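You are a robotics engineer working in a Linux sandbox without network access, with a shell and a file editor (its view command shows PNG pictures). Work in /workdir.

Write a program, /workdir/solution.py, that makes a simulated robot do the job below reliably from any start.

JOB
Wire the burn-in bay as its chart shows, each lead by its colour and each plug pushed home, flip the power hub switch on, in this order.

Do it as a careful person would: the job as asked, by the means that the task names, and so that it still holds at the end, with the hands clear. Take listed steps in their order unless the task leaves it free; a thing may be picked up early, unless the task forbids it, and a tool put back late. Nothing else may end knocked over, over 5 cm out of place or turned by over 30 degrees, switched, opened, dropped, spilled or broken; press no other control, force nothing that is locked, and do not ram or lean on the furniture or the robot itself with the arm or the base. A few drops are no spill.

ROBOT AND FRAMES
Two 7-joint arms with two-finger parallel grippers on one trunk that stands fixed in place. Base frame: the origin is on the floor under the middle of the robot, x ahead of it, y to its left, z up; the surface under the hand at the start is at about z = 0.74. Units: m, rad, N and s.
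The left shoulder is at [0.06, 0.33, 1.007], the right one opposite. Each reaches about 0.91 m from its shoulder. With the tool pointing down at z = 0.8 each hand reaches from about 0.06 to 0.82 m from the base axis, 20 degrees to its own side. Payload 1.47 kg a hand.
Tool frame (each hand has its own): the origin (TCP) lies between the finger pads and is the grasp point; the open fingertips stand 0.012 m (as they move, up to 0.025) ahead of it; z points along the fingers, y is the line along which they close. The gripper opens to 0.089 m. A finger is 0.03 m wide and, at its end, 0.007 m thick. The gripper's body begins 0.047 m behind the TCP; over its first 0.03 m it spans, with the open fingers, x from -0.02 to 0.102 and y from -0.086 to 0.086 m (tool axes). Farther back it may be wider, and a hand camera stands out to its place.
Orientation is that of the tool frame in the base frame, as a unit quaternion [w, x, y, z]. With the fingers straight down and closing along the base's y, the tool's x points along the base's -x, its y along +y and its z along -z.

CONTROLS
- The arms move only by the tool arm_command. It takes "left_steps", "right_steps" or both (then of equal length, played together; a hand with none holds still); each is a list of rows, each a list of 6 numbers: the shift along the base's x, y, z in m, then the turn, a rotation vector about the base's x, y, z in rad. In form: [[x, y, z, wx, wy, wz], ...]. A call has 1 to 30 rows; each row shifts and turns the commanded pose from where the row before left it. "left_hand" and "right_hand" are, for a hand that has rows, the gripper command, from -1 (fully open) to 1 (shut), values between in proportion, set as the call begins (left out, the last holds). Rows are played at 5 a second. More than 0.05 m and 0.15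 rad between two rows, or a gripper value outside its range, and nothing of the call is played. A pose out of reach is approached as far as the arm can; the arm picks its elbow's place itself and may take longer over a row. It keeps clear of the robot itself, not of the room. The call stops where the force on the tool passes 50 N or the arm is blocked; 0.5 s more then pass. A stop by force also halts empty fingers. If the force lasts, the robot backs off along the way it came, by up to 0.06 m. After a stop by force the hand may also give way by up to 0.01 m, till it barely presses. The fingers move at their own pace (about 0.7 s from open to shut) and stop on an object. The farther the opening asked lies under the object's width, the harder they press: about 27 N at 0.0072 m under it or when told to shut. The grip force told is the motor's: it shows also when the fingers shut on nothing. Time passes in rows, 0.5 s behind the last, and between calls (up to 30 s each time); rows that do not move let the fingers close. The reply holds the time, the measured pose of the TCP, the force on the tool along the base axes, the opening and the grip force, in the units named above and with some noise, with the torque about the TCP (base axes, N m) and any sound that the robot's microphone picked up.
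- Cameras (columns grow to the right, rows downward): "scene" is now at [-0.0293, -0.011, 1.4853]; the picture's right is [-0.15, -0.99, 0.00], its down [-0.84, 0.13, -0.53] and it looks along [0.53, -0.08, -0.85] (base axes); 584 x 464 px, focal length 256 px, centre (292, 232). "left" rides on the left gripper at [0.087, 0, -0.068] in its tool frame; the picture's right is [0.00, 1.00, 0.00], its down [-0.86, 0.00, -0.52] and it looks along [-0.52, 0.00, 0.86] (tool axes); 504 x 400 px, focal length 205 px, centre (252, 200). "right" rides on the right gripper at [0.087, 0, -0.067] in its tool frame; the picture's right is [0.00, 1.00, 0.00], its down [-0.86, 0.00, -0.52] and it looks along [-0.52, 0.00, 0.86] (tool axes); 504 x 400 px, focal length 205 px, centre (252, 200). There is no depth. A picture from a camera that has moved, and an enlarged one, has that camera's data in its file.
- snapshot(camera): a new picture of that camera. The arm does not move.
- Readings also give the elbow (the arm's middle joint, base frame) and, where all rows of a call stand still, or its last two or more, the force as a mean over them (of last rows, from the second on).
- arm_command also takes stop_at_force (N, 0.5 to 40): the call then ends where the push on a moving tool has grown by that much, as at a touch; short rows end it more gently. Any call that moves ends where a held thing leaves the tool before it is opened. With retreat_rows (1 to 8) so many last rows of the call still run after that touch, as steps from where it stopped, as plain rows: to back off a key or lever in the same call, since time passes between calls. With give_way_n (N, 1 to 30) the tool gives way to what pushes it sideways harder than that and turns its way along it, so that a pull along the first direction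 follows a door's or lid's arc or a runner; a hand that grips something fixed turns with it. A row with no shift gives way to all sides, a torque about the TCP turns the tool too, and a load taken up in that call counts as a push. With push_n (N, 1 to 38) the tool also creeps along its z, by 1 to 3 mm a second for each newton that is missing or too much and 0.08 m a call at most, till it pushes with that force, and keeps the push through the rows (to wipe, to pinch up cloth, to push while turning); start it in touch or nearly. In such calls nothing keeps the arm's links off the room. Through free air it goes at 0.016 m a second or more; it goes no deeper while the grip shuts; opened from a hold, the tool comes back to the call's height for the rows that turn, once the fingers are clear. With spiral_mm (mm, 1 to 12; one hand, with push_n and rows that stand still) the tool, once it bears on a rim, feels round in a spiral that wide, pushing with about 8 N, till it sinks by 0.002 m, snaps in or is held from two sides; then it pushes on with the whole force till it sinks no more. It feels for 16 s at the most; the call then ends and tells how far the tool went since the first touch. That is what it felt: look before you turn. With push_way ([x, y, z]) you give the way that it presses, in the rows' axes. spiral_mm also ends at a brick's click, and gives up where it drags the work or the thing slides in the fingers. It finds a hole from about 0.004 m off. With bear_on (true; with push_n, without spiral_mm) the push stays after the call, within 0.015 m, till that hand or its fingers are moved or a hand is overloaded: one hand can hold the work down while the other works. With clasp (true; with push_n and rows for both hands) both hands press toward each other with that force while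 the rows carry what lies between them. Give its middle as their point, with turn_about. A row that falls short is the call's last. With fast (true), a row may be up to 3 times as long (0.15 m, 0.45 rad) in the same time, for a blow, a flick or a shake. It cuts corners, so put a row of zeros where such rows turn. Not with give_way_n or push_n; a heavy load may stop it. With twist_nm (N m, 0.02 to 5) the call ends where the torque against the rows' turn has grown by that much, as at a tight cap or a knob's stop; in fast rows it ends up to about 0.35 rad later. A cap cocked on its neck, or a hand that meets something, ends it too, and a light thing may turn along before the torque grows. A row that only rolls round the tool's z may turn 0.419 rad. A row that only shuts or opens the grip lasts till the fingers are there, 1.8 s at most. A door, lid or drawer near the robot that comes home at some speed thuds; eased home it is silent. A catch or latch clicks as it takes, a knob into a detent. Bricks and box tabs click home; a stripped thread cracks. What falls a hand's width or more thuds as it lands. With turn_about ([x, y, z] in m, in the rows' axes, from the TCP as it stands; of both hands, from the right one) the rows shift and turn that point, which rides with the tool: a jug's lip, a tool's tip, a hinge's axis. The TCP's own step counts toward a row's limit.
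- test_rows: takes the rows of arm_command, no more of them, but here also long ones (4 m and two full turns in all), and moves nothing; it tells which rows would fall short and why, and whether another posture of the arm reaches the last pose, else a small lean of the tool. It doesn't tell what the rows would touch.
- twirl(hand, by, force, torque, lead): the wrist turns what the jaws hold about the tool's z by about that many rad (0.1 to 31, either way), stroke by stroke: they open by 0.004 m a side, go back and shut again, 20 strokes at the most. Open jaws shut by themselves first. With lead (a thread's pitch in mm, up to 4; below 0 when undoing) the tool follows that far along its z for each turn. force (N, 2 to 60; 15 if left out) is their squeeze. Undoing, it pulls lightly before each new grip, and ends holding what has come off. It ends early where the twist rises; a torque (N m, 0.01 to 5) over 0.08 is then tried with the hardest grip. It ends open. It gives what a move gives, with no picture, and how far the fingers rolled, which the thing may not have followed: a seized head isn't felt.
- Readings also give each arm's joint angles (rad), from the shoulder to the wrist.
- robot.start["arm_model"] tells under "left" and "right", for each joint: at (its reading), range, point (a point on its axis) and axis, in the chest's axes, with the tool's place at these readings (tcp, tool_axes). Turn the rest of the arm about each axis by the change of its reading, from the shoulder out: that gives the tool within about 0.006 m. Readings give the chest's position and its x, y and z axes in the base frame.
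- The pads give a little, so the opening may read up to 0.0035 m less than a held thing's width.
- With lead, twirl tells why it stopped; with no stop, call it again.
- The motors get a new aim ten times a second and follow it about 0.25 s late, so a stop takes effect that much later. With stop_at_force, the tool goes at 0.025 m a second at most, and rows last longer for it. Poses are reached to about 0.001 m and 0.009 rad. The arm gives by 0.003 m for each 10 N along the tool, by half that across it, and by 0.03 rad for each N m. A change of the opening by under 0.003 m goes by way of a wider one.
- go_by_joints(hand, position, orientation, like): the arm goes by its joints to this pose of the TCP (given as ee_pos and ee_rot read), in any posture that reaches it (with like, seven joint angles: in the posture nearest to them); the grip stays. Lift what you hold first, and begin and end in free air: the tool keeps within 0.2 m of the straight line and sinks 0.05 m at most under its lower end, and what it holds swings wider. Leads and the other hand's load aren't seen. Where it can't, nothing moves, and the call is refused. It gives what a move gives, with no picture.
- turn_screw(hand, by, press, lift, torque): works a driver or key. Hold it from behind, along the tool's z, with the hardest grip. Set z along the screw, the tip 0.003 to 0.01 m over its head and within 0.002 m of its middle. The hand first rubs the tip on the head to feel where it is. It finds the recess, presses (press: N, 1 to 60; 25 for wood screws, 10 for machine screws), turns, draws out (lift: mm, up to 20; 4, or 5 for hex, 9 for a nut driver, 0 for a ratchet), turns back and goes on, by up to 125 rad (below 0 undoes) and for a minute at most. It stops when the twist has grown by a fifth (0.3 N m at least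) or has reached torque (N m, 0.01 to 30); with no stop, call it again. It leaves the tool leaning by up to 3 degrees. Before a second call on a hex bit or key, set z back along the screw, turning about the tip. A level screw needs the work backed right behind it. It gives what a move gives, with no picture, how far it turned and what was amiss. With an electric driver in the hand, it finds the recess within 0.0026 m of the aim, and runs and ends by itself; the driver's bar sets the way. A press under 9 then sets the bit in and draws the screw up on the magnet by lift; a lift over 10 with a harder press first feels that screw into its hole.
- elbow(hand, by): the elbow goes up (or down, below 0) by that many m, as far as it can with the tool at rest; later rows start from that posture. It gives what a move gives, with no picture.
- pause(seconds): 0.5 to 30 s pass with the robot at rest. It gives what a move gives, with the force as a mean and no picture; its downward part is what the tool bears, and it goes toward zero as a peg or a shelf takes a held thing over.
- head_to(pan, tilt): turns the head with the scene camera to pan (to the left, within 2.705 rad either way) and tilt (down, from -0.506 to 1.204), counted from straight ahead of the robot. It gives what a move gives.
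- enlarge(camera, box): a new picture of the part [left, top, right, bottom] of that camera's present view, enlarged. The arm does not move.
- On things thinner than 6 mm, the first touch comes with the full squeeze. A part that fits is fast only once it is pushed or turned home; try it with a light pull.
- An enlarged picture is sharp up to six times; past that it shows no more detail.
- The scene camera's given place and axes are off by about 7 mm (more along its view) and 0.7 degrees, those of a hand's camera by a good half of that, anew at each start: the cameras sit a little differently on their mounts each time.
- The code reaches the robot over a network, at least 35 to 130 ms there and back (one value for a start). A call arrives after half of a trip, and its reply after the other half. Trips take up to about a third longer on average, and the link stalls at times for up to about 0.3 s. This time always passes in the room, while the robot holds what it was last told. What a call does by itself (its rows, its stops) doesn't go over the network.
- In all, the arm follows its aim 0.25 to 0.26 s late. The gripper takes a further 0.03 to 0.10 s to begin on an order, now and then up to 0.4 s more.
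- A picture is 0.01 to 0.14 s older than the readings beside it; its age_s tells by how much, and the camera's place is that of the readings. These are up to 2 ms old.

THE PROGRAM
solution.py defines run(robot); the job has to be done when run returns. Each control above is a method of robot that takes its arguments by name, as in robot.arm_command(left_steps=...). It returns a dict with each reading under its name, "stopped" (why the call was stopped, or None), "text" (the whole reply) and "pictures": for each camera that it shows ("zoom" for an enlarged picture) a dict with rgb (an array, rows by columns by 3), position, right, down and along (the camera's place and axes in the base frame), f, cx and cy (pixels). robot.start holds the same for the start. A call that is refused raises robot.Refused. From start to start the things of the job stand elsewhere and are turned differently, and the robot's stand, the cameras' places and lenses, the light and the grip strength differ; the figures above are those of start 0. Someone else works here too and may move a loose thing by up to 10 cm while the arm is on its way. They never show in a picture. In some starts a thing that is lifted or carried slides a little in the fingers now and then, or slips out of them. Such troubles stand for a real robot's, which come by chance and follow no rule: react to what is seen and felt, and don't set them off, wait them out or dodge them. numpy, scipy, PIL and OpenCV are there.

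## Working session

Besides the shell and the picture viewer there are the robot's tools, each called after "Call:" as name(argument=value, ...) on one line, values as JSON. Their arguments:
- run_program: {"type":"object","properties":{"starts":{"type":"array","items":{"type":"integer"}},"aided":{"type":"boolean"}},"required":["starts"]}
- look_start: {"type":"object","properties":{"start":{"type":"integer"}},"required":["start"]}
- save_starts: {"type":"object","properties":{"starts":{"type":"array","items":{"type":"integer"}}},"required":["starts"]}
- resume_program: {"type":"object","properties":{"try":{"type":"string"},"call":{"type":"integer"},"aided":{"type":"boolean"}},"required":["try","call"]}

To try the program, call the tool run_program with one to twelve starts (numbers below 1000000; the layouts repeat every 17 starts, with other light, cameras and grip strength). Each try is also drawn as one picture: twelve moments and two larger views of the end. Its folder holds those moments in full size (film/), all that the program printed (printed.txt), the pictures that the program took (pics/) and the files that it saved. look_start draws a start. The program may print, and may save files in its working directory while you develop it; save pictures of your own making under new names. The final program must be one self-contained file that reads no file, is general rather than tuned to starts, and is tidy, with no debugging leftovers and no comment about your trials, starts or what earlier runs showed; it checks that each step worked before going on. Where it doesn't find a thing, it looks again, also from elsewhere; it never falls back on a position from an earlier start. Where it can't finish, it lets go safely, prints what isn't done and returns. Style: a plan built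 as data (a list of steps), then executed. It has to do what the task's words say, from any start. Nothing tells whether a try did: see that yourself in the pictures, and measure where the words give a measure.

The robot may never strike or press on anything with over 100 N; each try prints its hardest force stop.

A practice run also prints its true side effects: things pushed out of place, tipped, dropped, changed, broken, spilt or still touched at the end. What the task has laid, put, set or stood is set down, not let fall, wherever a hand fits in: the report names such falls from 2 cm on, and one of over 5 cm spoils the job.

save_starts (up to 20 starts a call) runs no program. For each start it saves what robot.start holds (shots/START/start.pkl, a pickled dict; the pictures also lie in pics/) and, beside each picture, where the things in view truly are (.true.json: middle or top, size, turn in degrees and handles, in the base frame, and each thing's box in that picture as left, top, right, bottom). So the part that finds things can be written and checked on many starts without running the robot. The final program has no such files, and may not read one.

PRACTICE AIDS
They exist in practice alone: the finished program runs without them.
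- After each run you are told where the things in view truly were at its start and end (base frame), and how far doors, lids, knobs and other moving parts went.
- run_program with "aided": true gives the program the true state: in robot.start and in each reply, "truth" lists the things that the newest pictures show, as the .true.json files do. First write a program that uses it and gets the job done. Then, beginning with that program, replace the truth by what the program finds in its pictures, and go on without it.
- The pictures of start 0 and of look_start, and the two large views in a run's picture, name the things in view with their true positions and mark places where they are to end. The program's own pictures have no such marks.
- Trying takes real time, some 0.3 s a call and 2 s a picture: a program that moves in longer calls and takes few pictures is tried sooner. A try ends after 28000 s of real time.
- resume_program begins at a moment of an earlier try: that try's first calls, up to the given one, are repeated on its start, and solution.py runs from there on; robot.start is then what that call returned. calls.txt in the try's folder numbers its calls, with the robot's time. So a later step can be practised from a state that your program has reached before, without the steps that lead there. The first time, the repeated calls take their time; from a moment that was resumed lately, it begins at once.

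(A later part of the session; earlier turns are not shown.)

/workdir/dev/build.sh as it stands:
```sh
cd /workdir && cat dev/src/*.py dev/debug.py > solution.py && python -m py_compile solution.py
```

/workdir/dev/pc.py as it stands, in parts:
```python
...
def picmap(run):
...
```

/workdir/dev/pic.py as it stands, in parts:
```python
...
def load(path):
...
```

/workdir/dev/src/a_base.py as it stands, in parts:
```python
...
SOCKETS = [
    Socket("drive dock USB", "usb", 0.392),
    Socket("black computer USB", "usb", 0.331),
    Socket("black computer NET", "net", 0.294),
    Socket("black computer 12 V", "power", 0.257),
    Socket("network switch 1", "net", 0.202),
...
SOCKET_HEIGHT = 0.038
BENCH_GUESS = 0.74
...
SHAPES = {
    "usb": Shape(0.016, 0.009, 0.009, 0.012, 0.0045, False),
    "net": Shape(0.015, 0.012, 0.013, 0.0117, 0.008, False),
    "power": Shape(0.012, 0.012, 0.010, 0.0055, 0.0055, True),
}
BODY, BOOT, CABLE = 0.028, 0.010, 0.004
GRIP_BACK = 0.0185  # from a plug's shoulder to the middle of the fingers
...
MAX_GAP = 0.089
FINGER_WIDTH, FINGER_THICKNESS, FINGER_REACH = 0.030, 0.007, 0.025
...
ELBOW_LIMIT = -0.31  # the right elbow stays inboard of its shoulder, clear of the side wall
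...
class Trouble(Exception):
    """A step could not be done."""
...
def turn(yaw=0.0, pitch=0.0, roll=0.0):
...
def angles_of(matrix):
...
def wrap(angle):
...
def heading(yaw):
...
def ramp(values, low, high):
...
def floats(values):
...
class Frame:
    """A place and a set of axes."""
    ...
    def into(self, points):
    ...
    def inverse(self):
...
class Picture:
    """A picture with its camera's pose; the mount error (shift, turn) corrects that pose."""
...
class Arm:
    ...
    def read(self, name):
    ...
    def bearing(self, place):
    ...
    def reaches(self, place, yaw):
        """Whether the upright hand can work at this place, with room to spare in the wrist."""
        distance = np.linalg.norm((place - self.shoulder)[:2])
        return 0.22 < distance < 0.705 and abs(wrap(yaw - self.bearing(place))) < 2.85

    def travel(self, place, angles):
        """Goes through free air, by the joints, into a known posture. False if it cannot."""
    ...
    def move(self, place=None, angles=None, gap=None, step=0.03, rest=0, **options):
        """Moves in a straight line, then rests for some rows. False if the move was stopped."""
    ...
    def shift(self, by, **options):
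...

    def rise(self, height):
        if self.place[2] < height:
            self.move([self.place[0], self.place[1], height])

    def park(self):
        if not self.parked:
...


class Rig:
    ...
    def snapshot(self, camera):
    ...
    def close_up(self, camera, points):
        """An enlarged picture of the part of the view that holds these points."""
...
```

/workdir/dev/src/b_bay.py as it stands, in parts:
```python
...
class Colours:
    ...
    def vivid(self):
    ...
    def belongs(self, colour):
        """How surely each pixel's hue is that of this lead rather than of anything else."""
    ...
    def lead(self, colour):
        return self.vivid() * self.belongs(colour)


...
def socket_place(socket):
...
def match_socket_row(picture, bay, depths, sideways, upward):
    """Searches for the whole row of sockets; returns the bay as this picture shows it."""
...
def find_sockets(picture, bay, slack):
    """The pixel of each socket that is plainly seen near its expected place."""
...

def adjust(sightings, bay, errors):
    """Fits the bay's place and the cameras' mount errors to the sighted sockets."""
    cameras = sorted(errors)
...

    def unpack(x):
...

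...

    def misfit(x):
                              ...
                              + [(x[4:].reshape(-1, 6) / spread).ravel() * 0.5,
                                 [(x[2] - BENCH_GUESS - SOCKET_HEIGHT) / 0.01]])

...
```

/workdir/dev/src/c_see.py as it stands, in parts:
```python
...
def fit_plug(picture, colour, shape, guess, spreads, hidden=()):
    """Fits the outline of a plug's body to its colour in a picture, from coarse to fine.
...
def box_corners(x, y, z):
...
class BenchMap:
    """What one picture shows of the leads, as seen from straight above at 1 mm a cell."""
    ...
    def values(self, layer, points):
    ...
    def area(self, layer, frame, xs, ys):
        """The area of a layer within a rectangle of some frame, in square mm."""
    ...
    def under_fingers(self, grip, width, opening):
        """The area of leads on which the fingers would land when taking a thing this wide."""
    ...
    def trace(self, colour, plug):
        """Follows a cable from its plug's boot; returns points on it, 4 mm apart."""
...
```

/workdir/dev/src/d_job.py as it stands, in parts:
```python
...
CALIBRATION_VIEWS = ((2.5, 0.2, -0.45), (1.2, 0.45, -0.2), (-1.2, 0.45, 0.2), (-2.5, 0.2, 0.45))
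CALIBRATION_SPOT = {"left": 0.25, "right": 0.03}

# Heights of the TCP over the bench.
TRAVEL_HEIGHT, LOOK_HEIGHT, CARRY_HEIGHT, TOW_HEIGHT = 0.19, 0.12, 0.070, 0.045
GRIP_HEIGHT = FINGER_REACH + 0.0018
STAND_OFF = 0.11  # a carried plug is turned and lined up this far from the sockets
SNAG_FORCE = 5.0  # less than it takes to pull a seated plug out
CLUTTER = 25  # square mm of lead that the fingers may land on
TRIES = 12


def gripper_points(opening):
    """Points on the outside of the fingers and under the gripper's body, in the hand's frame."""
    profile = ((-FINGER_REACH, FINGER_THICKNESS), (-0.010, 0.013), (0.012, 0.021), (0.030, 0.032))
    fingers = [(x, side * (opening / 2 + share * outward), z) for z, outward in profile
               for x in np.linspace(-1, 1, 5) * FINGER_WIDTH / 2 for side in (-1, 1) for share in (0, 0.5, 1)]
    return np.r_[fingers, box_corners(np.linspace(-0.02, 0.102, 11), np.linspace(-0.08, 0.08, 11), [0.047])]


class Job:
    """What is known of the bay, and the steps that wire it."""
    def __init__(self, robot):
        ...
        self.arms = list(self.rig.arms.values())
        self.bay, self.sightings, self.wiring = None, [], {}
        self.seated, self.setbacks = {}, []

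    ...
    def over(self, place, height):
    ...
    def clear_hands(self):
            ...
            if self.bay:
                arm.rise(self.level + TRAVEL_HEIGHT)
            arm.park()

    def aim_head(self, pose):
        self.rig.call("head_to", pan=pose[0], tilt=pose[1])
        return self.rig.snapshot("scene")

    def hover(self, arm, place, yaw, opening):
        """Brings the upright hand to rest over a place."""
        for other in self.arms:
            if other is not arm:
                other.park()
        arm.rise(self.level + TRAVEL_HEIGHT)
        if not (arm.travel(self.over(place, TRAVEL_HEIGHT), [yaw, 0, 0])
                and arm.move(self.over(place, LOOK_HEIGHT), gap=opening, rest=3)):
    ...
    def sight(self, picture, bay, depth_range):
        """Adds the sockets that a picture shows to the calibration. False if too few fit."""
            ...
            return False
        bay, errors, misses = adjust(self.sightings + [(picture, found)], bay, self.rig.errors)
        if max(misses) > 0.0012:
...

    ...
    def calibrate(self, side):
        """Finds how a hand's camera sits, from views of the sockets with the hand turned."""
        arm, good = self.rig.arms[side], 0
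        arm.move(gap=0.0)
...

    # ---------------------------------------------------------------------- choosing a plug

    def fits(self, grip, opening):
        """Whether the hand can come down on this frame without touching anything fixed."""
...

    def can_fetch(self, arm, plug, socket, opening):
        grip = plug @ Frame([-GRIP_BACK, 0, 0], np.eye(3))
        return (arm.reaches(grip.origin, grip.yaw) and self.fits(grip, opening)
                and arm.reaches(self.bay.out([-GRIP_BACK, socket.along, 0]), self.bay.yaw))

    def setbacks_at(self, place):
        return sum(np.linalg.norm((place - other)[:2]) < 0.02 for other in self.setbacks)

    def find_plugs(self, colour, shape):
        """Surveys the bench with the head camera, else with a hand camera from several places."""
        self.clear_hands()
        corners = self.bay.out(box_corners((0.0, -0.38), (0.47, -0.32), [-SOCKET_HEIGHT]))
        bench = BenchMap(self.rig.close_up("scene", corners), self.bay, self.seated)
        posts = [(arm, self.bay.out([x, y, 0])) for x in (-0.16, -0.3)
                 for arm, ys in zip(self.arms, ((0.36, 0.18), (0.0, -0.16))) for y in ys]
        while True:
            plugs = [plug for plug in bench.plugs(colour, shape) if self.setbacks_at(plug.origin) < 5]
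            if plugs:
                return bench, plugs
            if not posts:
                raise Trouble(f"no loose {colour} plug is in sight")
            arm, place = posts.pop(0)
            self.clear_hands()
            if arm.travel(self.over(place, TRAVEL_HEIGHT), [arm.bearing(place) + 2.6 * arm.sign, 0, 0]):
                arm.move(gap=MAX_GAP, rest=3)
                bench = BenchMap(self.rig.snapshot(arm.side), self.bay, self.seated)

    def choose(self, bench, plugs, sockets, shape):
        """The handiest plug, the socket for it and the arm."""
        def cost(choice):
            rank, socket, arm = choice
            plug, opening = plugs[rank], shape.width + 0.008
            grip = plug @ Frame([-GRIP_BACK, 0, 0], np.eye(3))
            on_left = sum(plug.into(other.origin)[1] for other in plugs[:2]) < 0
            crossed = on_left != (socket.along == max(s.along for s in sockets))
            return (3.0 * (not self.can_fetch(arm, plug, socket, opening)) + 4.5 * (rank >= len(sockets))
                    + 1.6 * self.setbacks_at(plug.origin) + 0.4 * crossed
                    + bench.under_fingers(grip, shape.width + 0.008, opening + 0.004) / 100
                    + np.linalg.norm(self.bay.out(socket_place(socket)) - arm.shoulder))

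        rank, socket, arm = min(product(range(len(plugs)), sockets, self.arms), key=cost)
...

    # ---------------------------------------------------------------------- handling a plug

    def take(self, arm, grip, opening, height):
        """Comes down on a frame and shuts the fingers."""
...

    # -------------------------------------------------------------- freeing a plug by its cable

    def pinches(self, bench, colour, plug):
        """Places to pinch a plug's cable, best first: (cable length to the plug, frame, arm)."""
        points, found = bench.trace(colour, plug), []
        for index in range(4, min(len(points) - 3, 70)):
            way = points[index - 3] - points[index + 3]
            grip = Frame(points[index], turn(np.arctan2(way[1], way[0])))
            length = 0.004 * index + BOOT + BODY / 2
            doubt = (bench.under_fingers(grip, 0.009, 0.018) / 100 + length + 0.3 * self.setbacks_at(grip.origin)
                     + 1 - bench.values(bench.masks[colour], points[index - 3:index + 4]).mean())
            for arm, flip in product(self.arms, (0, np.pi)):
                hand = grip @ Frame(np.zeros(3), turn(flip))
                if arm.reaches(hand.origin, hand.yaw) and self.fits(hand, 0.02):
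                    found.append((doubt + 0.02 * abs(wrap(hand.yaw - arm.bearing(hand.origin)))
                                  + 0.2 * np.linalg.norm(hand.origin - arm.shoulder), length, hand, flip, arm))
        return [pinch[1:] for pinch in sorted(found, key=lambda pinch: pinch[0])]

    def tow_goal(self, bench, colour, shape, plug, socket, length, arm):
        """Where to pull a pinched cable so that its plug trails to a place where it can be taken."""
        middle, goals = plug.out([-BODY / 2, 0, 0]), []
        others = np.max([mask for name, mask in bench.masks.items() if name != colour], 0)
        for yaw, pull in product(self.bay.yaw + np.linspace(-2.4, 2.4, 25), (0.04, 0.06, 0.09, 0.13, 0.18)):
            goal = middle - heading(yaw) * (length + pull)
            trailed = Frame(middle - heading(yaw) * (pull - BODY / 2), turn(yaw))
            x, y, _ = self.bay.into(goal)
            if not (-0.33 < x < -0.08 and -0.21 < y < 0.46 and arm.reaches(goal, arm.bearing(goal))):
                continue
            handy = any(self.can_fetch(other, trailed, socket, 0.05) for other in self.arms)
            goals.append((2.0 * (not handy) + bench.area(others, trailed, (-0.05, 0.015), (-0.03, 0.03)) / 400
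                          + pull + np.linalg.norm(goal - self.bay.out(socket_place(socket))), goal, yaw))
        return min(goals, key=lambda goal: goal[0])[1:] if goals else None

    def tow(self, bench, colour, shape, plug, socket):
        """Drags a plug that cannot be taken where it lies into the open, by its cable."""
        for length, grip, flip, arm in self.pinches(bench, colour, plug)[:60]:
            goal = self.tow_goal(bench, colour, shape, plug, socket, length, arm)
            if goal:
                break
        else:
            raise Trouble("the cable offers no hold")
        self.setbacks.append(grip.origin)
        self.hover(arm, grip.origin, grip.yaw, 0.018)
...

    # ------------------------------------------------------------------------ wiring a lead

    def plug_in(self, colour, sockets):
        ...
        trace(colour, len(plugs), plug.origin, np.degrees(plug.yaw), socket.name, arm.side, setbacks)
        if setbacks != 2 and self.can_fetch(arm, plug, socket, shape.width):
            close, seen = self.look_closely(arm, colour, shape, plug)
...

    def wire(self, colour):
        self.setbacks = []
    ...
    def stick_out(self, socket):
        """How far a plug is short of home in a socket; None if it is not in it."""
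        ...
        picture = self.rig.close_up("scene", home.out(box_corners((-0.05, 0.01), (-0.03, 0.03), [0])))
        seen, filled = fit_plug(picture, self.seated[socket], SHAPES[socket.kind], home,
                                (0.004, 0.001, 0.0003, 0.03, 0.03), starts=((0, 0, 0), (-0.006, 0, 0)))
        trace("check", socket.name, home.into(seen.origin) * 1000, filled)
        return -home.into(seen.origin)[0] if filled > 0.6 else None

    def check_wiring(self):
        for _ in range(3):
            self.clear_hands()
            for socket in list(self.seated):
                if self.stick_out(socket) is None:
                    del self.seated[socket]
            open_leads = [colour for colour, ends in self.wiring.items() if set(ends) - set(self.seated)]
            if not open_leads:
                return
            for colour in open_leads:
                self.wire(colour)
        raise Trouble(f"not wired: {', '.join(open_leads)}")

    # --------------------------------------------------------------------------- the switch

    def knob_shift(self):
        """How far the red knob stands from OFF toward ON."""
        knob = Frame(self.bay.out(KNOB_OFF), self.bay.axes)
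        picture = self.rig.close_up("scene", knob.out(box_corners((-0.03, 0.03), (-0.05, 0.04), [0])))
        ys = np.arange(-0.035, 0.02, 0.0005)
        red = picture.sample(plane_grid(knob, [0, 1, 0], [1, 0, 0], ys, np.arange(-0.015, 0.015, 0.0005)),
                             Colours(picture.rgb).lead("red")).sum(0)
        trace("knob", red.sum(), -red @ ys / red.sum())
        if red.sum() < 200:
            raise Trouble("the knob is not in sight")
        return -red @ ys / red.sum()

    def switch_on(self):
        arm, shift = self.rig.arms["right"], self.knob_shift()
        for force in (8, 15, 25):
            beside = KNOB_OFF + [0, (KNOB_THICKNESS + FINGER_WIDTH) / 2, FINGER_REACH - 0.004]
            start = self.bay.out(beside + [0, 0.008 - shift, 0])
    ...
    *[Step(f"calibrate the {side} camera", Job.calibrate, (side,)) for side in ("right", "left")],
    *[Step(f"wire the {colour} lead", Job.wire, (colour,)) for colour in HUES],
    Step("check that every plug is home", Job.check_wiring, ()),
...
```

View /workdir/dev/g.png

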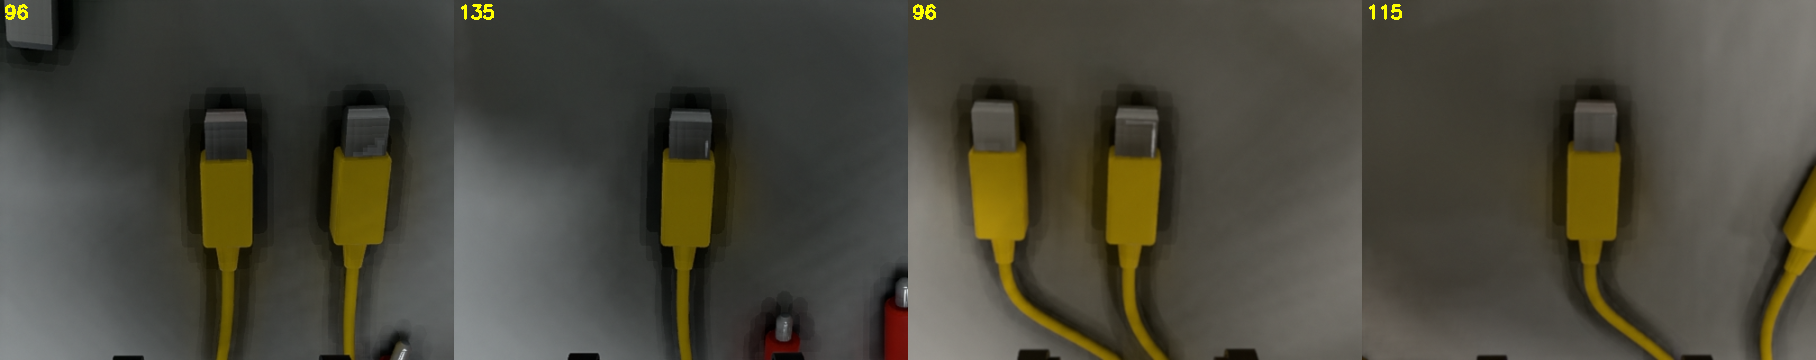

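```bash
cd /workdir && python - <<'E'
p='dev/src/b_bay.py';s=open(p).read()
s=s.replace('''        return self.vivid() * self.belongs(colour)
''','''        """How surely each pixel shows a lead, and not just its glow on the bench."""
        share = self.vivid() * self.belongs(colour)
        brightest = cv2.dilate(self.chroma * share, np.ones((101, 101)))
        return share * ramp(self.chroma / (brightest + 1), 0.24, 0.4)
''')
open(p,'w').write(s)

p='dev/src/b_bay.py';s=open(p).read()
s=s.replace('''def adjust(sightings, bay, errors):
    """Fits the bay's place and the cameras' mount errors to the sighted sockets."""''','''def adjust(sightings, bay, errors, bench):
    """Fits the bay's place and the cameras' mount errors to the sighted sockets.

    The bench is given as its height and that height's spread.
    """''').replace("[(x[2] - BENCH_GUESS - SOCKET_HEIGHT) / 0.01]","[(x[2] - SOCKET_HEIGHT - bench[0]) / bench[1]]")
open(p,'w').write(s)

p='dev/src/a_base.py';s=open(p).read()
s=s.replace('''    def park(self):''','''    def tuck_elbow(self):
        if self.read("elbow")[1] < ELBOW_LIMIT - 0.005:
            self.travel(self.place, self.angles)

    def park(self):''')
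s=s.replace('''    def rise(self, height):
        if self.place[2] < height:
            self.move([self.place[0], self.place[1], height])
''','''    def rise(self, height, **options):
        return self.place[2] >= height or self.move([self.place[0], self.place[1], height], **options)
''')
s=s.replace("return 0.22 < distance < 0.705","return 0.2 < distance < 0.705")
open(p,'w').write(s)

p='dev/src/d_job.py';s=open(p).read()
def swap(a,b,new):
    global s
    s=s[:s.index(a)]+new+s[s.index(b):]
swap("# Heights of the TCP","def gripper_points",'''# Heights of the TCP over the bench.
TRAVEL_HEIGHT, LOOK_HEIGHT, CARRY_HEIGHT, TOW_HEIGHT = 0.19, 0.12, 0.070, 0.045
GRIP_HEIGHT, SKIM_HEIGHT = FINGER_REACH + 0.0015, FINGER_REACH + 0.0005
STAND_OFF = 0.11  # a carried plug is turned and lined up this far from the sockets
SNAG_FORCE = 5.0  # less than it takes to pull a seated plug out
TRIES = 12

# How the fingers get round a plug: where they land along it, and how far they are open.
Approach = namedtuple("Approach", "clutter ahead opening")


def shifted(frame, forward, left=0.0):
    return frame @ Frame([forward, left, 0], np.eye(3))


''')
s=s.replace('''CALIBRATION_SPOT = {"left": 0.25, "right": 0.03}''','''CALIBRATION_SPOT = {"left": 0.2, "right": 0.03}''')
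s=s.replace('''        self.bay, self.sightings, self.wiring = None, [], {}
''','''        self.bay, self.bench, self.sightings, self.wiring = None, (BENCH_GUESS, 0.01), [], {}
''')
s=s.replace("adjust(self.sightings + [(picture, found)], bay, self.rig.errors)","adjust(self.sightings + [(picture, found)], bay, self.rig.errors, self.bench)")
s=s.replace('''        arm.rise(self.level + TRAVEL_HEIGHT)
        if not (arm.travel(self.over(place, TRAVEL_HEIGHT), [yaw, 0, 0])
                and arm.move(self.over(place, LOOK_HEIGHT), gap=opening, rest=3)):
            raise Trouble("the hand did not get there")
''','''        arm.rise(self.level + TRAVEL_HEIGHT)
        if not (arm.travel(self.over(place, TRAVEL_HEIGHT), [yaw, 0, 0])
                and arm.move(self.over(place, LOOK_HEIGHT), gap=opening, rest=3)):
            raise Trouble("the hand did not get there")

    def survey(self):
        self.clear_hands()
        corners = self.bay.out(box_corners((0.0, -0.38), (0.47, -0.32), [-SOCKET_HEIGHT]))
        return BenchMap(self.rig.close_up("scene", corners), self.bay, self.seated)

    def look_down(self, arm, frame, xs, ys):
        picture = self.rig.close_up(arm.side, frame.out(box_corners(xs, ys, [0])))
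        return BenchMap(picture, self.bay, self.seated)
''')
swap("        arm, good = self.rig.arms[side], 0","    # ---------------------------------------------------------------------- choosing",'''        arm, good = self.rig.arms[side], set()
        arm.move(gap=0.0)
        for (along, distance), view in product(((0.0, 0.23), (-0.06, 0.26), (0.05, 0.21)), CALIBRATION_VIEWS):
            yaw, tilt, look = view
            target = self.bay.out([0, CALIBRATION_SPOT[side] + along, 0])
            ahead = (self.bay.yaw + arm.bearing(target)) / 2
            axes = turn(ahead, -tilt) @ turn(yaw)
            place = target - turn(ahead + look, 0.85)[:, 0] * distance - axes @ self.rig.mounts[side].origin
            place[2] = max(place[2], self.level + 0.15)
            if view not in good and arm.travel(place, angles_of(axes)) and arm.move(rest=3):
                picture = self.rig.close_up(side, target + self.bay.axes[:, 1] * [[0.15], [-0.15]])
                if self.sight(picture, self.bay, 0.012 if good else 0.036):
                    good.add(view)
        self.clear_hands()
        if len(good) < 3:
            raise Trouble(f"the {side} camera does not see the sockets")

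    def feel_bench(self):
        """Touches a bare spot of the bench, which fixes its height and that of the sockets."""
        arm, bench = self.rig.arms["left"], self.survey()
        spots = [shifted(self.bay, x, y) for x, y in product((-0.12, -0.18, -0.24, -0.3), np.arange(0.1, 0.42, 0.03))]
        for spot in sorted(spots, key=lambda spot: bench.area(bench.any, spot, (-0.04, 0.04), (-0.03, 0.03)))[:6]:
            if arm.reaches(spot.origin, spot.yaw):
                self.hover(arm, spot.origin, spot.yaw, 0.012)
                arm.move(self.over(spot.origin, FINGER_REACH + 0.016))
                touched = not arm.move(self.over(spot.origin, FINGER_REACH - 0.006), step=0.001, stop_at_force=3)
                level = arm.hand.origin[2] - FINGER_REACH
                trace("level", touched, level, self.level, arm.read("wrist_force"))
                arm.rise(self.level + LOOK_HEIGHT)
                if touched and abs(level - self.level) < 0.003:
                    self.bench = (level, 0.0001)
                    self.bay, self.rig.errors, _ = adjust(self.sightings, self.bay, self.rig.errors, self.bench)
                    return
        raise Trouble("the bench is not where the cameras see it")

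''')
swap("    def can_fetch(","    # ---------------------------------------------------------------------- handling",'''    def can_fetch(self, arm, plug, socket, opening):
        grip = shifted(plug, -GRIP_BACK)
        return (arm.reaches(grip.origin, grip.yaw) and self.fits(grip, opening)
                and arm.reaches(self.bay.out([-GRIP_BACK, socket.along, 0]), self.bay.yaw))

    def setbacks_at(self, place):
        return sum(np.linalg.norm((place - other)[:2]) < 0.015 for other in self.setbacks)

    def find_plugs(self, colour, shape):
        """Surveys the bench with the head camera, else with a hand camera from several places."""
        bench = self.survey()
        posts = [(arm, self.bay.out([x, y, 0])) for x in (-0.16, -0.3)
                 for arm, ys in zip(self.arms, ((0.36, 0.18), (0.0, -0.16))) for y in ys]
        while True:
            plugs = [found for found in bench.plugs(colour, shape) if self.setbacks_at(found[1].origin) < 6]
            if plugs:
                return bench, plugs
            if not posts:
                raise Trouble(f"no loose {colour} plug is in sight")
            arm, place = posts.pop(0)
            self.clear_hands()
            if arm.travel(self.over(place, TRAVEL_HEIGHT), [arm.bearing(place) + 2.6 * arm.sign, 0, 0]):
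                arm.move(gap=MAX_GAP, rest=3)
                bench = BenchMap(self.rig.snapshot(arm.side), self.bay, self.seated)

    def choose(self, bench, plugs, sockets, shape):
        """The handiest of the likely plugs, the socket for it and the arm."""
        likeliest = [plug for _, plug in plugs[:len(sockets)]]

        def cost(choice):
            (score, plug), socket, arm = choice
            others = [other for other in likeliest if other is not plug]
            on_left = sum(plug.into(other.origin)[1] for other in others) < 0
            crossed = on_left != (socket.along == max(s.along for s in sockets))
            offsets = [self.bay.into(other.out([-BODY / 2, 0, 0])) - socket_place(socket) for other in others]
            return (2.0 * (not self.can_fetch(arm, plug, socket, shape.width + 0.006))
                    + 2.5 * (plug not in likeliest) - 5 * min(score, 1.1) + self.setbacks_at(plug.origin)
                    + 0.4 * crossed + 0.8 * sum(x > -0.09 and abs(y) < 0.045 for x, y, _ in offsets)
                    + bench.under_fingers(shifted(plug, -GRIP_BACK), shape.width + 0.008, shape.width + 0.012) / 200
                    + np.linalg.norm(self.bay.out(socket_place(socket)) - arm.shoulder))

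        (_, plug), socket, arm = min(product(plugs, sockets, self.arms), key=cost)
        return plug, socket, arm

    def look_closely(self, arm, colour, shape, plug):
        """Measures a plug from over it, following it if it has been moved."""
        for _ in range(3):
            self.hover(arm, plug.out([-GRIP_BACK, 0, 0]), plug.yaw, shape.width + 0.012)
            bench = self.look_down(arm, plug, (-0.065, 0.065), (-0.06, 0.06))
            likely = [seen for score, seen in bench.plugs(colour, shape) if score > 0.95]
            for seen in sorted(likely, key=lambda seen: np.linalg.norm(seen.origin - plug.origin)):
                seen, filled = fit_plug(bench.picture, colour, shape, seen, (0.004, 0.004, 0.0005, 0.15, 0.01))
                if filled > 0.85:
                    break
            else:
                self.setbacks += [plug.origin] * 2
                raise Trouble("no plug lies where one seemed to")
            settled = np.linalg.norm(seen.origin - plug.origin) < 0.02 and abs(wrap(seen.yaw - plug.yaw)) < 0.5
            plug = seen
            if settled or not arm.reaches(plug.origin, plug.yaw):
                break
        return bench, plug

    def plan_approach(self, bench, arm, shape, plug):
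        """Where the fingers can land clear of other leads, to slide along the plug from there."""
        options = []
        for ahead, room in product(np.arange(-0.04, 0.051, 0.005), (0.011, 0.006)):
            opening, grip = shape.width + room, shifted(plug, -GRIP_BACK)
            landing = shifted(grip, ahead)
            if self.fits(grip, opening) and self.fits(landing, opening) and arm.reaches(landing.origin, grip.yaw):
                clutter = max(0.0, bench.under_fingers(landing, shape.width, opening) - 4)
                options.append((clutter + abs(ahead) * (200 if ahead > 0 else 500) - 200 * room,
                                Approach(clutter, ahead, opening)))
        return min(options)[1] if options else None

''')
swap("    def take(","    # -------------------------------------------------------------- freeing",'''    def land(self, arm, frame, opening, height):
        """Comes down on a frame with the fingers open."""
        yaw = arm.angles[0] + wrap(frame.yaw - arm.angles[0])
        arm.move(self.over(frame.origin, LOOK_HEIGHT - 0.03), [yaw, 0, 0], gap=opening, rest=1)
        arm.tuck_elbow()
        if arm.move(self.over(frame.origin, height + 0.008), step=0.006, stop_at_force=6):
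            arm.move(self.over(frame.origin, height), step=0.002, stop_at_force=5)
        if arm.hand.origin[2] > self.level + height + 0.0045:
            raise Trouble("the fingers came down on something")

    def lift_off(self, arm):
        """Takes the open fingers up, and shakes off a cable that hangs on them."""
        for _ in range(3):
            start = arm.place
            if arm.rise(self.level + LOOK_HEIGHT, step=0.01, stop_at_force=SNAG_FORCE - 1):
                return
            arm.move(start, step=0.01, stop_at_force=SNAG_FORCE)
            arm.move(gap=arm.gap + 0.008, rest=3)

    def put_down(self, arm):
        """Lowers whatever the fingers hold onto the bench and lets go of it."""
        if arm.place[2] > self.level + LOOK_HEIGHT - 0.002:
            return
        if arm.gap > 0.001 and arm.read("finger_force") > 8:
            arm.move(self.over(arm.place, min(GRIP_HEIGHT, arm.place[2] - self.level)), step=0.004, stop_at_force=4)
            arm.move(gap=arm.gap + 0.008, rest=3)
        self.lift_off(arm)

    def in_fingers(self, arm, colour, shape, guess, spreads):
        """Measures a plug that lies between the fingers."""
        picture = self.rig.close_up(arm.side, guess.out(box_corners((-0.04, 0.02), (-0.02, 0.02), [0])))
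        fingers = [arm.hand.out(box_corners((-FINGER_WIDTH / 2, FINGER_WIDTH / 2),
                                            (side * (arm.gap / 2 - 0.0007), side * 0.03), (-FINGER_REACH, 0.01)))
                   for side in (-1, 1)]
        seen, filled = fit_plug(picture, colour, shape, guess, spreads, fingers)
        change = guess.inverse() @ seen
        trace("hold", change.origin * 1000, np.degrees(angles_of(change.axes)), filled)
        if filled < 0.75:
            raise Trouble("the plug is not between the fingers")
        return seen

    def grasp(self, arm, colour, shape, plug, approach):
        """Closes the fingers on a plug; returns its frame in the hand."""
        grip = shifted(plug, -GRIP_BACK)
        if abs(approach.ahead) < 0.001:
            self.land(arm, grip, approach.opening, GRIP_HEIGHT)
        else:
            self.land(arm, shifted(grip, approach.ahead), approach.opening, SKIM_HEIGHT)
            for _ in range(3):
                arm.move(self.over(grip.origin, arm.place[2] - self.level), step=0.004, rest=1, stop_at_force=6)
                plug = self.in_fingers(arm, colour, shape, plug, (0.008, 0.002, 0.0005, 0.1, 0.02))
                grip = Frame(plug.out([-GRIP_BACK, 0, 0]), grip.axes)
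                if abs(arm.hand.into(grip.origin)[0]) < 0.002 or not self.fits(grip, approach.opening):
                    break
        arm.move(gap=0.0, rest=4)
        if arm.gap > shape.width + 0.0017:
            arm.move(gap=approach.opening + 0.006, rest=2)
            arm.move(self.over(arm.place, FINGER_REACH + CABLE + 0.0005), rest=1)
            arm.move(gap=0.0, rest=4)
        held = Frame(arm.hand.into(plug.origin) * [1, 0, 1], np.eye(3))
        trace("grasped", arm.gap, held.origin * 1000)
        if abs(arm.gap - shape.width) > 0.0017 or not -0.002 < held.origin[0] - GRIP_BACK < 0.012:
            raise Trouble("the fingers do not hold the plug squarely")
        return held

    def carry(self, arm, socket, height):
        """Takes the held plug low over the bench to a place in front of its socket."""
        out = self.bay.into(self.over(arm.place, CARRY_HEIGHT))
        out[0] = min(out[0], -STAND_OFF)
        route = [(self.over(arm.place, CARRY_HEIGHT), arm.angles), (self.bay.out(out), arm.angles),
                 (self.bay.out([-STAND_OFF, socket.along, height]), [self.bay.yaw, 0, 0])]
        for place, angles in route:
            if not arm.move(place, angles, step=0.01, stop_at_force=SNAG_FORCE):
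                raise Trouble("the plug was held back or lost on the way")
        arm.tuck_elbow()
        arm.move(rest=2)

    def push_home(self, arm, shape, held, socket):
        """Feels the held plug into its socket and pushes until it snaps in."""
        way, angles = self.bay.axes[:, 0], [self.bay.yaw, 0, 0]
        home = self.bay.out([shape.tip, socket.along, 0]) - self.bay.axes @ held.out([shape.tip, 0, 0])
        for spiral in (4, 8):
            if not arm.move(home - way * (shape.tip + 0.006), angles, step=0.01, rest=1, stop_at_force=8):
                arm.shift(-way * 0.003)
            heard = len(self.rig.sounds)
            arm.move(home + way * 0.005, step=0.002, stop_at_force=6)
            trace("touch", (arm.hand.origin - home) * 1000, arm.read("elbow"))
            arm.move(rest=4, push_n=18, push_way=floats(way), spiral_mm=spiral)
            trace("pushed", (arm.hand.origin - home) * 1000, self.rig.sounds[heard:], self.rig.reply["stopped"])
            if any("snap" in sound for sound in self.rig.sounds[heard:]):
                return
            arm.shift(-way * (shape.tip + 0.005), step=0.003)
        arm.move(home - way * (STAND_OFF - GRIP_BACK), angles)
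        raise Trouble("the plug did not snap in")

    def release(self, arm, shape):
        arm.move(gap=shape.width + 0.009, rest=3)
        self.lift_off(arm)

    def fetch(self, arm, colour, shape, plug, socket, approach):
        """Picks a plug up and seats it."""
        held = self.grasp(arm, colour, shape, plug, approach)
        self.carry(arm, socket, -held.origin[2])
        seen = self.in_fingers(arm, colour, shape, arm.hand @ held, (0.002, 0.0005, 0.002, 0.01, 0.1))
        self.push_home(arm, shape, arm.hand.inverse() @ seen, socket)
        self.seated[socket] = colour
        self.release(arm, shape)

''')
swap("    def pinches(","    # ------------------------------------------------------------------------ wiring",'''    def pinches(self, bench, colour, plug):
        """Places to pinch a plug's cable, best first: (cable length to the plug, frame, arm)."""
        points, found = bench.trace(colour, plug), []
        for index in range(4, min(len(points) - 3, 70)):
            way = points[index - 3] - points[index + 3]
            grip = Frame(points[index], turn(np.arctan2(way[1], way[0])))
            length = 0.004 * index + BOOT + BODY / 2
            doubt = (bench.under_fingers(grip, 0.008, 0.018) / 100 + length + 0.3 * self.setbacks_at(grip.origin)
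                     + 1 - bench.values(bench.masks[colour], points[index - 3:index + 4]).mean())
            for arm, flip in product(self.arms, (0, np.pi)):
                hand = grip @ Frame(np.zeros(3), turn(flip))
                if arm.reaches(hand.origin, hand.yaw) and self.fits(hand, 0.02):
                    found.append((doubt + 0.02 * abs(wrap(hand.yaw - arm.bearing(hand.origin)))
                                  + 0.2 * np.linalg.norm(hand.origin - arm.shoulder), length, hand, arm))
        return [pinch[1:] for pinch in sorted(found, key=lambda pinch: pinch[0])]

    def tow_goal(self, bench, colour, plug, socket, length, grip, arm):
        """Where to take a pinched cable so that its plug can be fetched.

        The plug either keeps its place relative to the pinch or trails behind it; the goal
        should do for both.
        """
        middle, others, goals = plug.out([-BODY / 2, 0, 0]), bench.others(colour), []
        for yaw, pull in product(np.arange(16) * np.pi / 8, (0.05, 0.08, 0.12, 0.17, 0.23)):
            goal = grip.origin + heading(yaw) * pull
            x, y, _ = self.bay.into(goal)
            if not (-0.33 < x < -0.1 and -0.18 < y < 0.46 and arm.reaches(goal, grip.yaw)):
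                continue
            slack = length - np.linalg.norm((middle - goal)[:2])
            way = np.arctan2(*(middle - goal)[1::-1])
            trailed = plug if slack > 0 else Frame(middle + heading(way) * (slack + BODY / 2), turn(way))
            cost = 3 * pull + np.linalg.norm(goal - self.bay.out(socket_place(socket)))
            for end in (Frame(plug.origin + goal - grip.origin, plug.axes), trailed):
                cost += (1.5 * (not any(self.can_fetch(other, end, socket, 0.07) for other in self.arms))
                         + 0.3 * self.setbacks_at(end.origin) + bench.area(others, end, (-0.04, 0.02), (-0.025, 0.025)) / 800)
            goals.append((cost, goal))
        return min(goals, key=lambda goal: goal[0])[1] if goals else None

    def tow(self, bench, colour, plug, socket):
        """Drags a plug that cannot be taken where it lies into the open, by its cable."""
        for length, grip, arm in self.pinches(bench, colour, plug)[:60]:
            goal = self.tow_goal(bench, colour, plug, socket, length, grip, arm)
            if goal is not None:
                break
        else:
            raise Trouble("the cable offers no hold")
        self.setbacks.append(grip.origin)
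        self.hover(arm, grip.origin, grip.yaw, 0.016)
        close, offsets = self.look_down(arm, grip, (-0.04, 0.04), (-0.05, 0.05)), np.arange(-0.012, 0.0121, 0.0005)
        areas = np.array([close.area(close.masks[colour], grip, (-0.008, 0.008), (y - 0.003, y + 0.003))
                          for y in offsets]) - 500 * np.abs(offsets)
        grip = shifted(grip, 0, offsets[np.argmax(areas)])
        trace("tow", length, grip.origin, grip.yaw, arm.side, goal, areas.max(), offsets[np.argmax(areas)])
        if areas.max() < 25 or not self.fits(grip, 0.014):
            raise Trouble("the cable is not where it was")
        self.land(arm, grip, 0.014, SKIM_HEIGHT)
        arm.move(gap=0.0, rest=4)
        trace("pinch", arm.gap, arm.hand.origin)
        if not 0.001 < arm.gap < CABLE + 0.0015:
            raise Trouble("the fingers do not hold the cable alone")
        if arm.move(self.over(arm.place, TOW_HEIGHT), step=0.01, stop_at_force=SNAG_FORCE):
            arm.move(self.over(goal, TOW_HEIGHT), step=0.01, stop_at_force=SNAG_FORCE)

''')
swap("        if setbacks != 2","    def wire(",'''        if setbacks % 3 != 2 and self.can_fetch(arm, plug, socket, shape.width):
            close, plug = self.look_closely(arm, colour, shape, plug)
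            approach = self.plan_approach(close, arm, shape, plug)
            trace("seen", plug.origin, np.degrees(plug.yaw), approach and np.array(approach))
            if approach and self.can_fetch(arm, plug, socket, approach.opening):
                return self.fetch(arm, colour, shape, plug, socket, approach)
        return self.tow(bench, colour, plug, socket)

''')
swap("        seen, filled = fit_plug(picture, self.seated[socket]","    # --------------------------------------------------------------------------- the switch",'''        seen, filled = fit_plug(picture, self.seated[socket], SHAPES[socket.kind], home,
                                (0.004, 0.001, 0.0002, 0.03, 0.02))
        trace("check", socket.name, home.into(seen.origin) * 1000, filled)
        return -home.into(seen.origin)[0] if filled > 0.6 else None

    def press_in(self, socket, short):
        """Takes hold of a plug that has come partly out and pushes it home again."""
        shape, way = SHAPES[socket.kind], self.bay.axes[:, 0]
        grip = self.bay.out([-GRIP_BACK - short, socket.along, GRIP_HEIGHT - shape.height / 2])
        arm = min(self.arms, key=lambda arm: np.linalg.norm(grip - arm.shoulder))
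        self.hover(arm, grip, self.bay.yaw, shape.width + 0.009)
        if arm.move(grip, step=0.004, stop_at_force=4):
            arm.move(gap=0.0, rest=4)
            arm.shift(way * (short + 0.008), step=0.001, stop_at_force=18)
        self.release(arm, shape)
        self.clear_hands()

    def check_wiring(self):
        """Looks at every plug, and puts right those that are not home."""
        for repairs_left in (3, 2, 1, 0):
            self.clear_hands()
            gaps = {socket: self.stick_out(socket) for socket in self.seated}
            self.seated = {socket: self.seated[socket] for socket, gap in gaps.items() if gap is not None}
            loose = [socket for socket in self.seated if gaps[socket] > 0.0013]
            faulty = [colour for colour, ends in self.wiring.items()
                      if any(socket in loose or socket not in self.seated for socket in ends)]
            if not faulty:
                return
            if repairs_left:
                for socket in loose:
                    self.press_in(socket, gaps[socket])
                for colour in faulty:
                    self.wire(colour)
        raise Trouble(f"not every plug is home ({', '.join(faulty)})")

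''')
s=s.replace('''    *[Step(f"wire the''','''    Step("feel the bench's height", Job.feel_bench, ()),
    *[Step(f"wire the''')
open(p,'w').write(s)
E
sh dev/build.sh; python dev/t_hover.py | grep "yellow\|^335"; python - <<'E'
exec(open('/workdir/dev/env.py').read())
from pc import picmap
pm=picmap('/workdir/runs/008_start1');bay=Frame([0.594682,-0.18044,0.776774],np.eye(3))
log=open('/workdir/runs/008_start1/printed.txt').read().splitlines()
import re
sights=[]
for l in log:
    m=re.match(r'\[(\d+) .* sight (\w+) True',l)
    if m:
        p=Picture(load(pm[int(m[1])]),m[2]);sights.append((p,find_sockets(p,match_socket_row(p,bay,np.arange(-0.018,0.019,0.006),0.03,0.04)[1],0.003)))
b,err,ms=adjust(sights,bay,{k:np.zeros(6) for k in('left','right','scene')},(0.74,0.0001));print(b.origin,err,np.array(ms)*1000)
col={'drive dock USB':'purple','black computer USB':'purple','black computer NET':'yellow','network switch 1':'yellow','network switch 3':'green','white computer NET':'green','power hub A':'red','black computer 12 V':'red','power hub C':'orange','white computer 12 V':'orange'}
for l in log:
    m=re.match(r'\[(\d+) .* check (.*) \[',l)
    if m and int(m[1])>540:
        so=[s for s in SOCKETS if s.name==m[2]][0];home=b@Frame(socket_place(so),np.eye(3))
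        f,fill=fit_plug(Picture(load(pm[int(m[1])]),'scene',err['scene']),col[m[2]],SHAPES[so.kind],home,(0.004,0.001,0.0002,0.03,0.02));print(m[2],home.into(f.origin)*1000,fill)
E
```

```text
96 yellow 1.25 [  0.5 -39.6] 0 fill 1.00 | 1.25 [0.4 0.2] -0 fill 1.00 | 1.9
115 yellow 1.25 [-0.1  0.7] -0 fill 1.00 | 1.3
135 yellow 1.25 [0.4 0.2] -1 fill 1.00 | 1.0
154 yellow 1.25 [0.5 0.1] 0 fill 1.00 | 0.9
335 orange 1.20 [ 18.1 -24.6] -54 fill 1.00 | 0.95 [-27.9  -0.4] -180 fill 0.99 | 2.4
96 yellow 1.25 [ 1. 40.] -0 fill 0.99 | 1.24 [0.7 0.5] 0 fill 0.98 | 2.0
115 yellow 1.25 [0.4 0.2] 0 fill 0.99 | 0.91 [ -8.1 -73.2] -8 fill 0.91 | 2.1
134 yellow 1.25 [  0.4 -45.9] -9 fill 0.99 | 1.25 [0.8 0.4] -1 fill 0.99 | 2.0
154 yellow 1.25 [0.6 0.4] 0 fill 1.00 | 1.2
[ 0.5944 -0.1804  0.7779] {'left': array([-0.0018,  0.0012,  0.0006,  0.0019, -0.0009,  0.0043]), 'right': array([-0.0033,  0.0013,  0.0036,  0.005 , -0.0018,  0.0001]), 'scene': array([ 0.0022, -0.0048,  0.0075,  0.0173,  0.0049,  0.0001])} [0.0634 0.1696 0.368  0.252  0.2256 0.0812 0.419  0.1056 0.1716 0.1089 0.1389 0.1169]
drive dock USB [ 0.8988  0.0582 -0.1374] 0.97788894
black computer USB [ 1.0102  0.2913 -0.144 ] 0.98176175
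black computer NET [0.2458 0.0918 0.0158] 0.97350603
network switch 1 [-0.0426  0.1142 -0.1909] 0.98681515
power hub A [-0.2747  0.0037 -0.0171] 0.9847343
black computer 12 V [ 0.0539  0.181  -0.0526] 0.98567885
power hub C [-3.4077 -0.2654  0.0125] 0.97188073
white computer 12 V [-0.7764  0.2027  0.2047] 0.9774264
white computer NET [-0.2591 -0.03   -0.1517] 0.9860851
network switch 3 [ 0.2751  0.1749 -0.4667] 0.9925759
```

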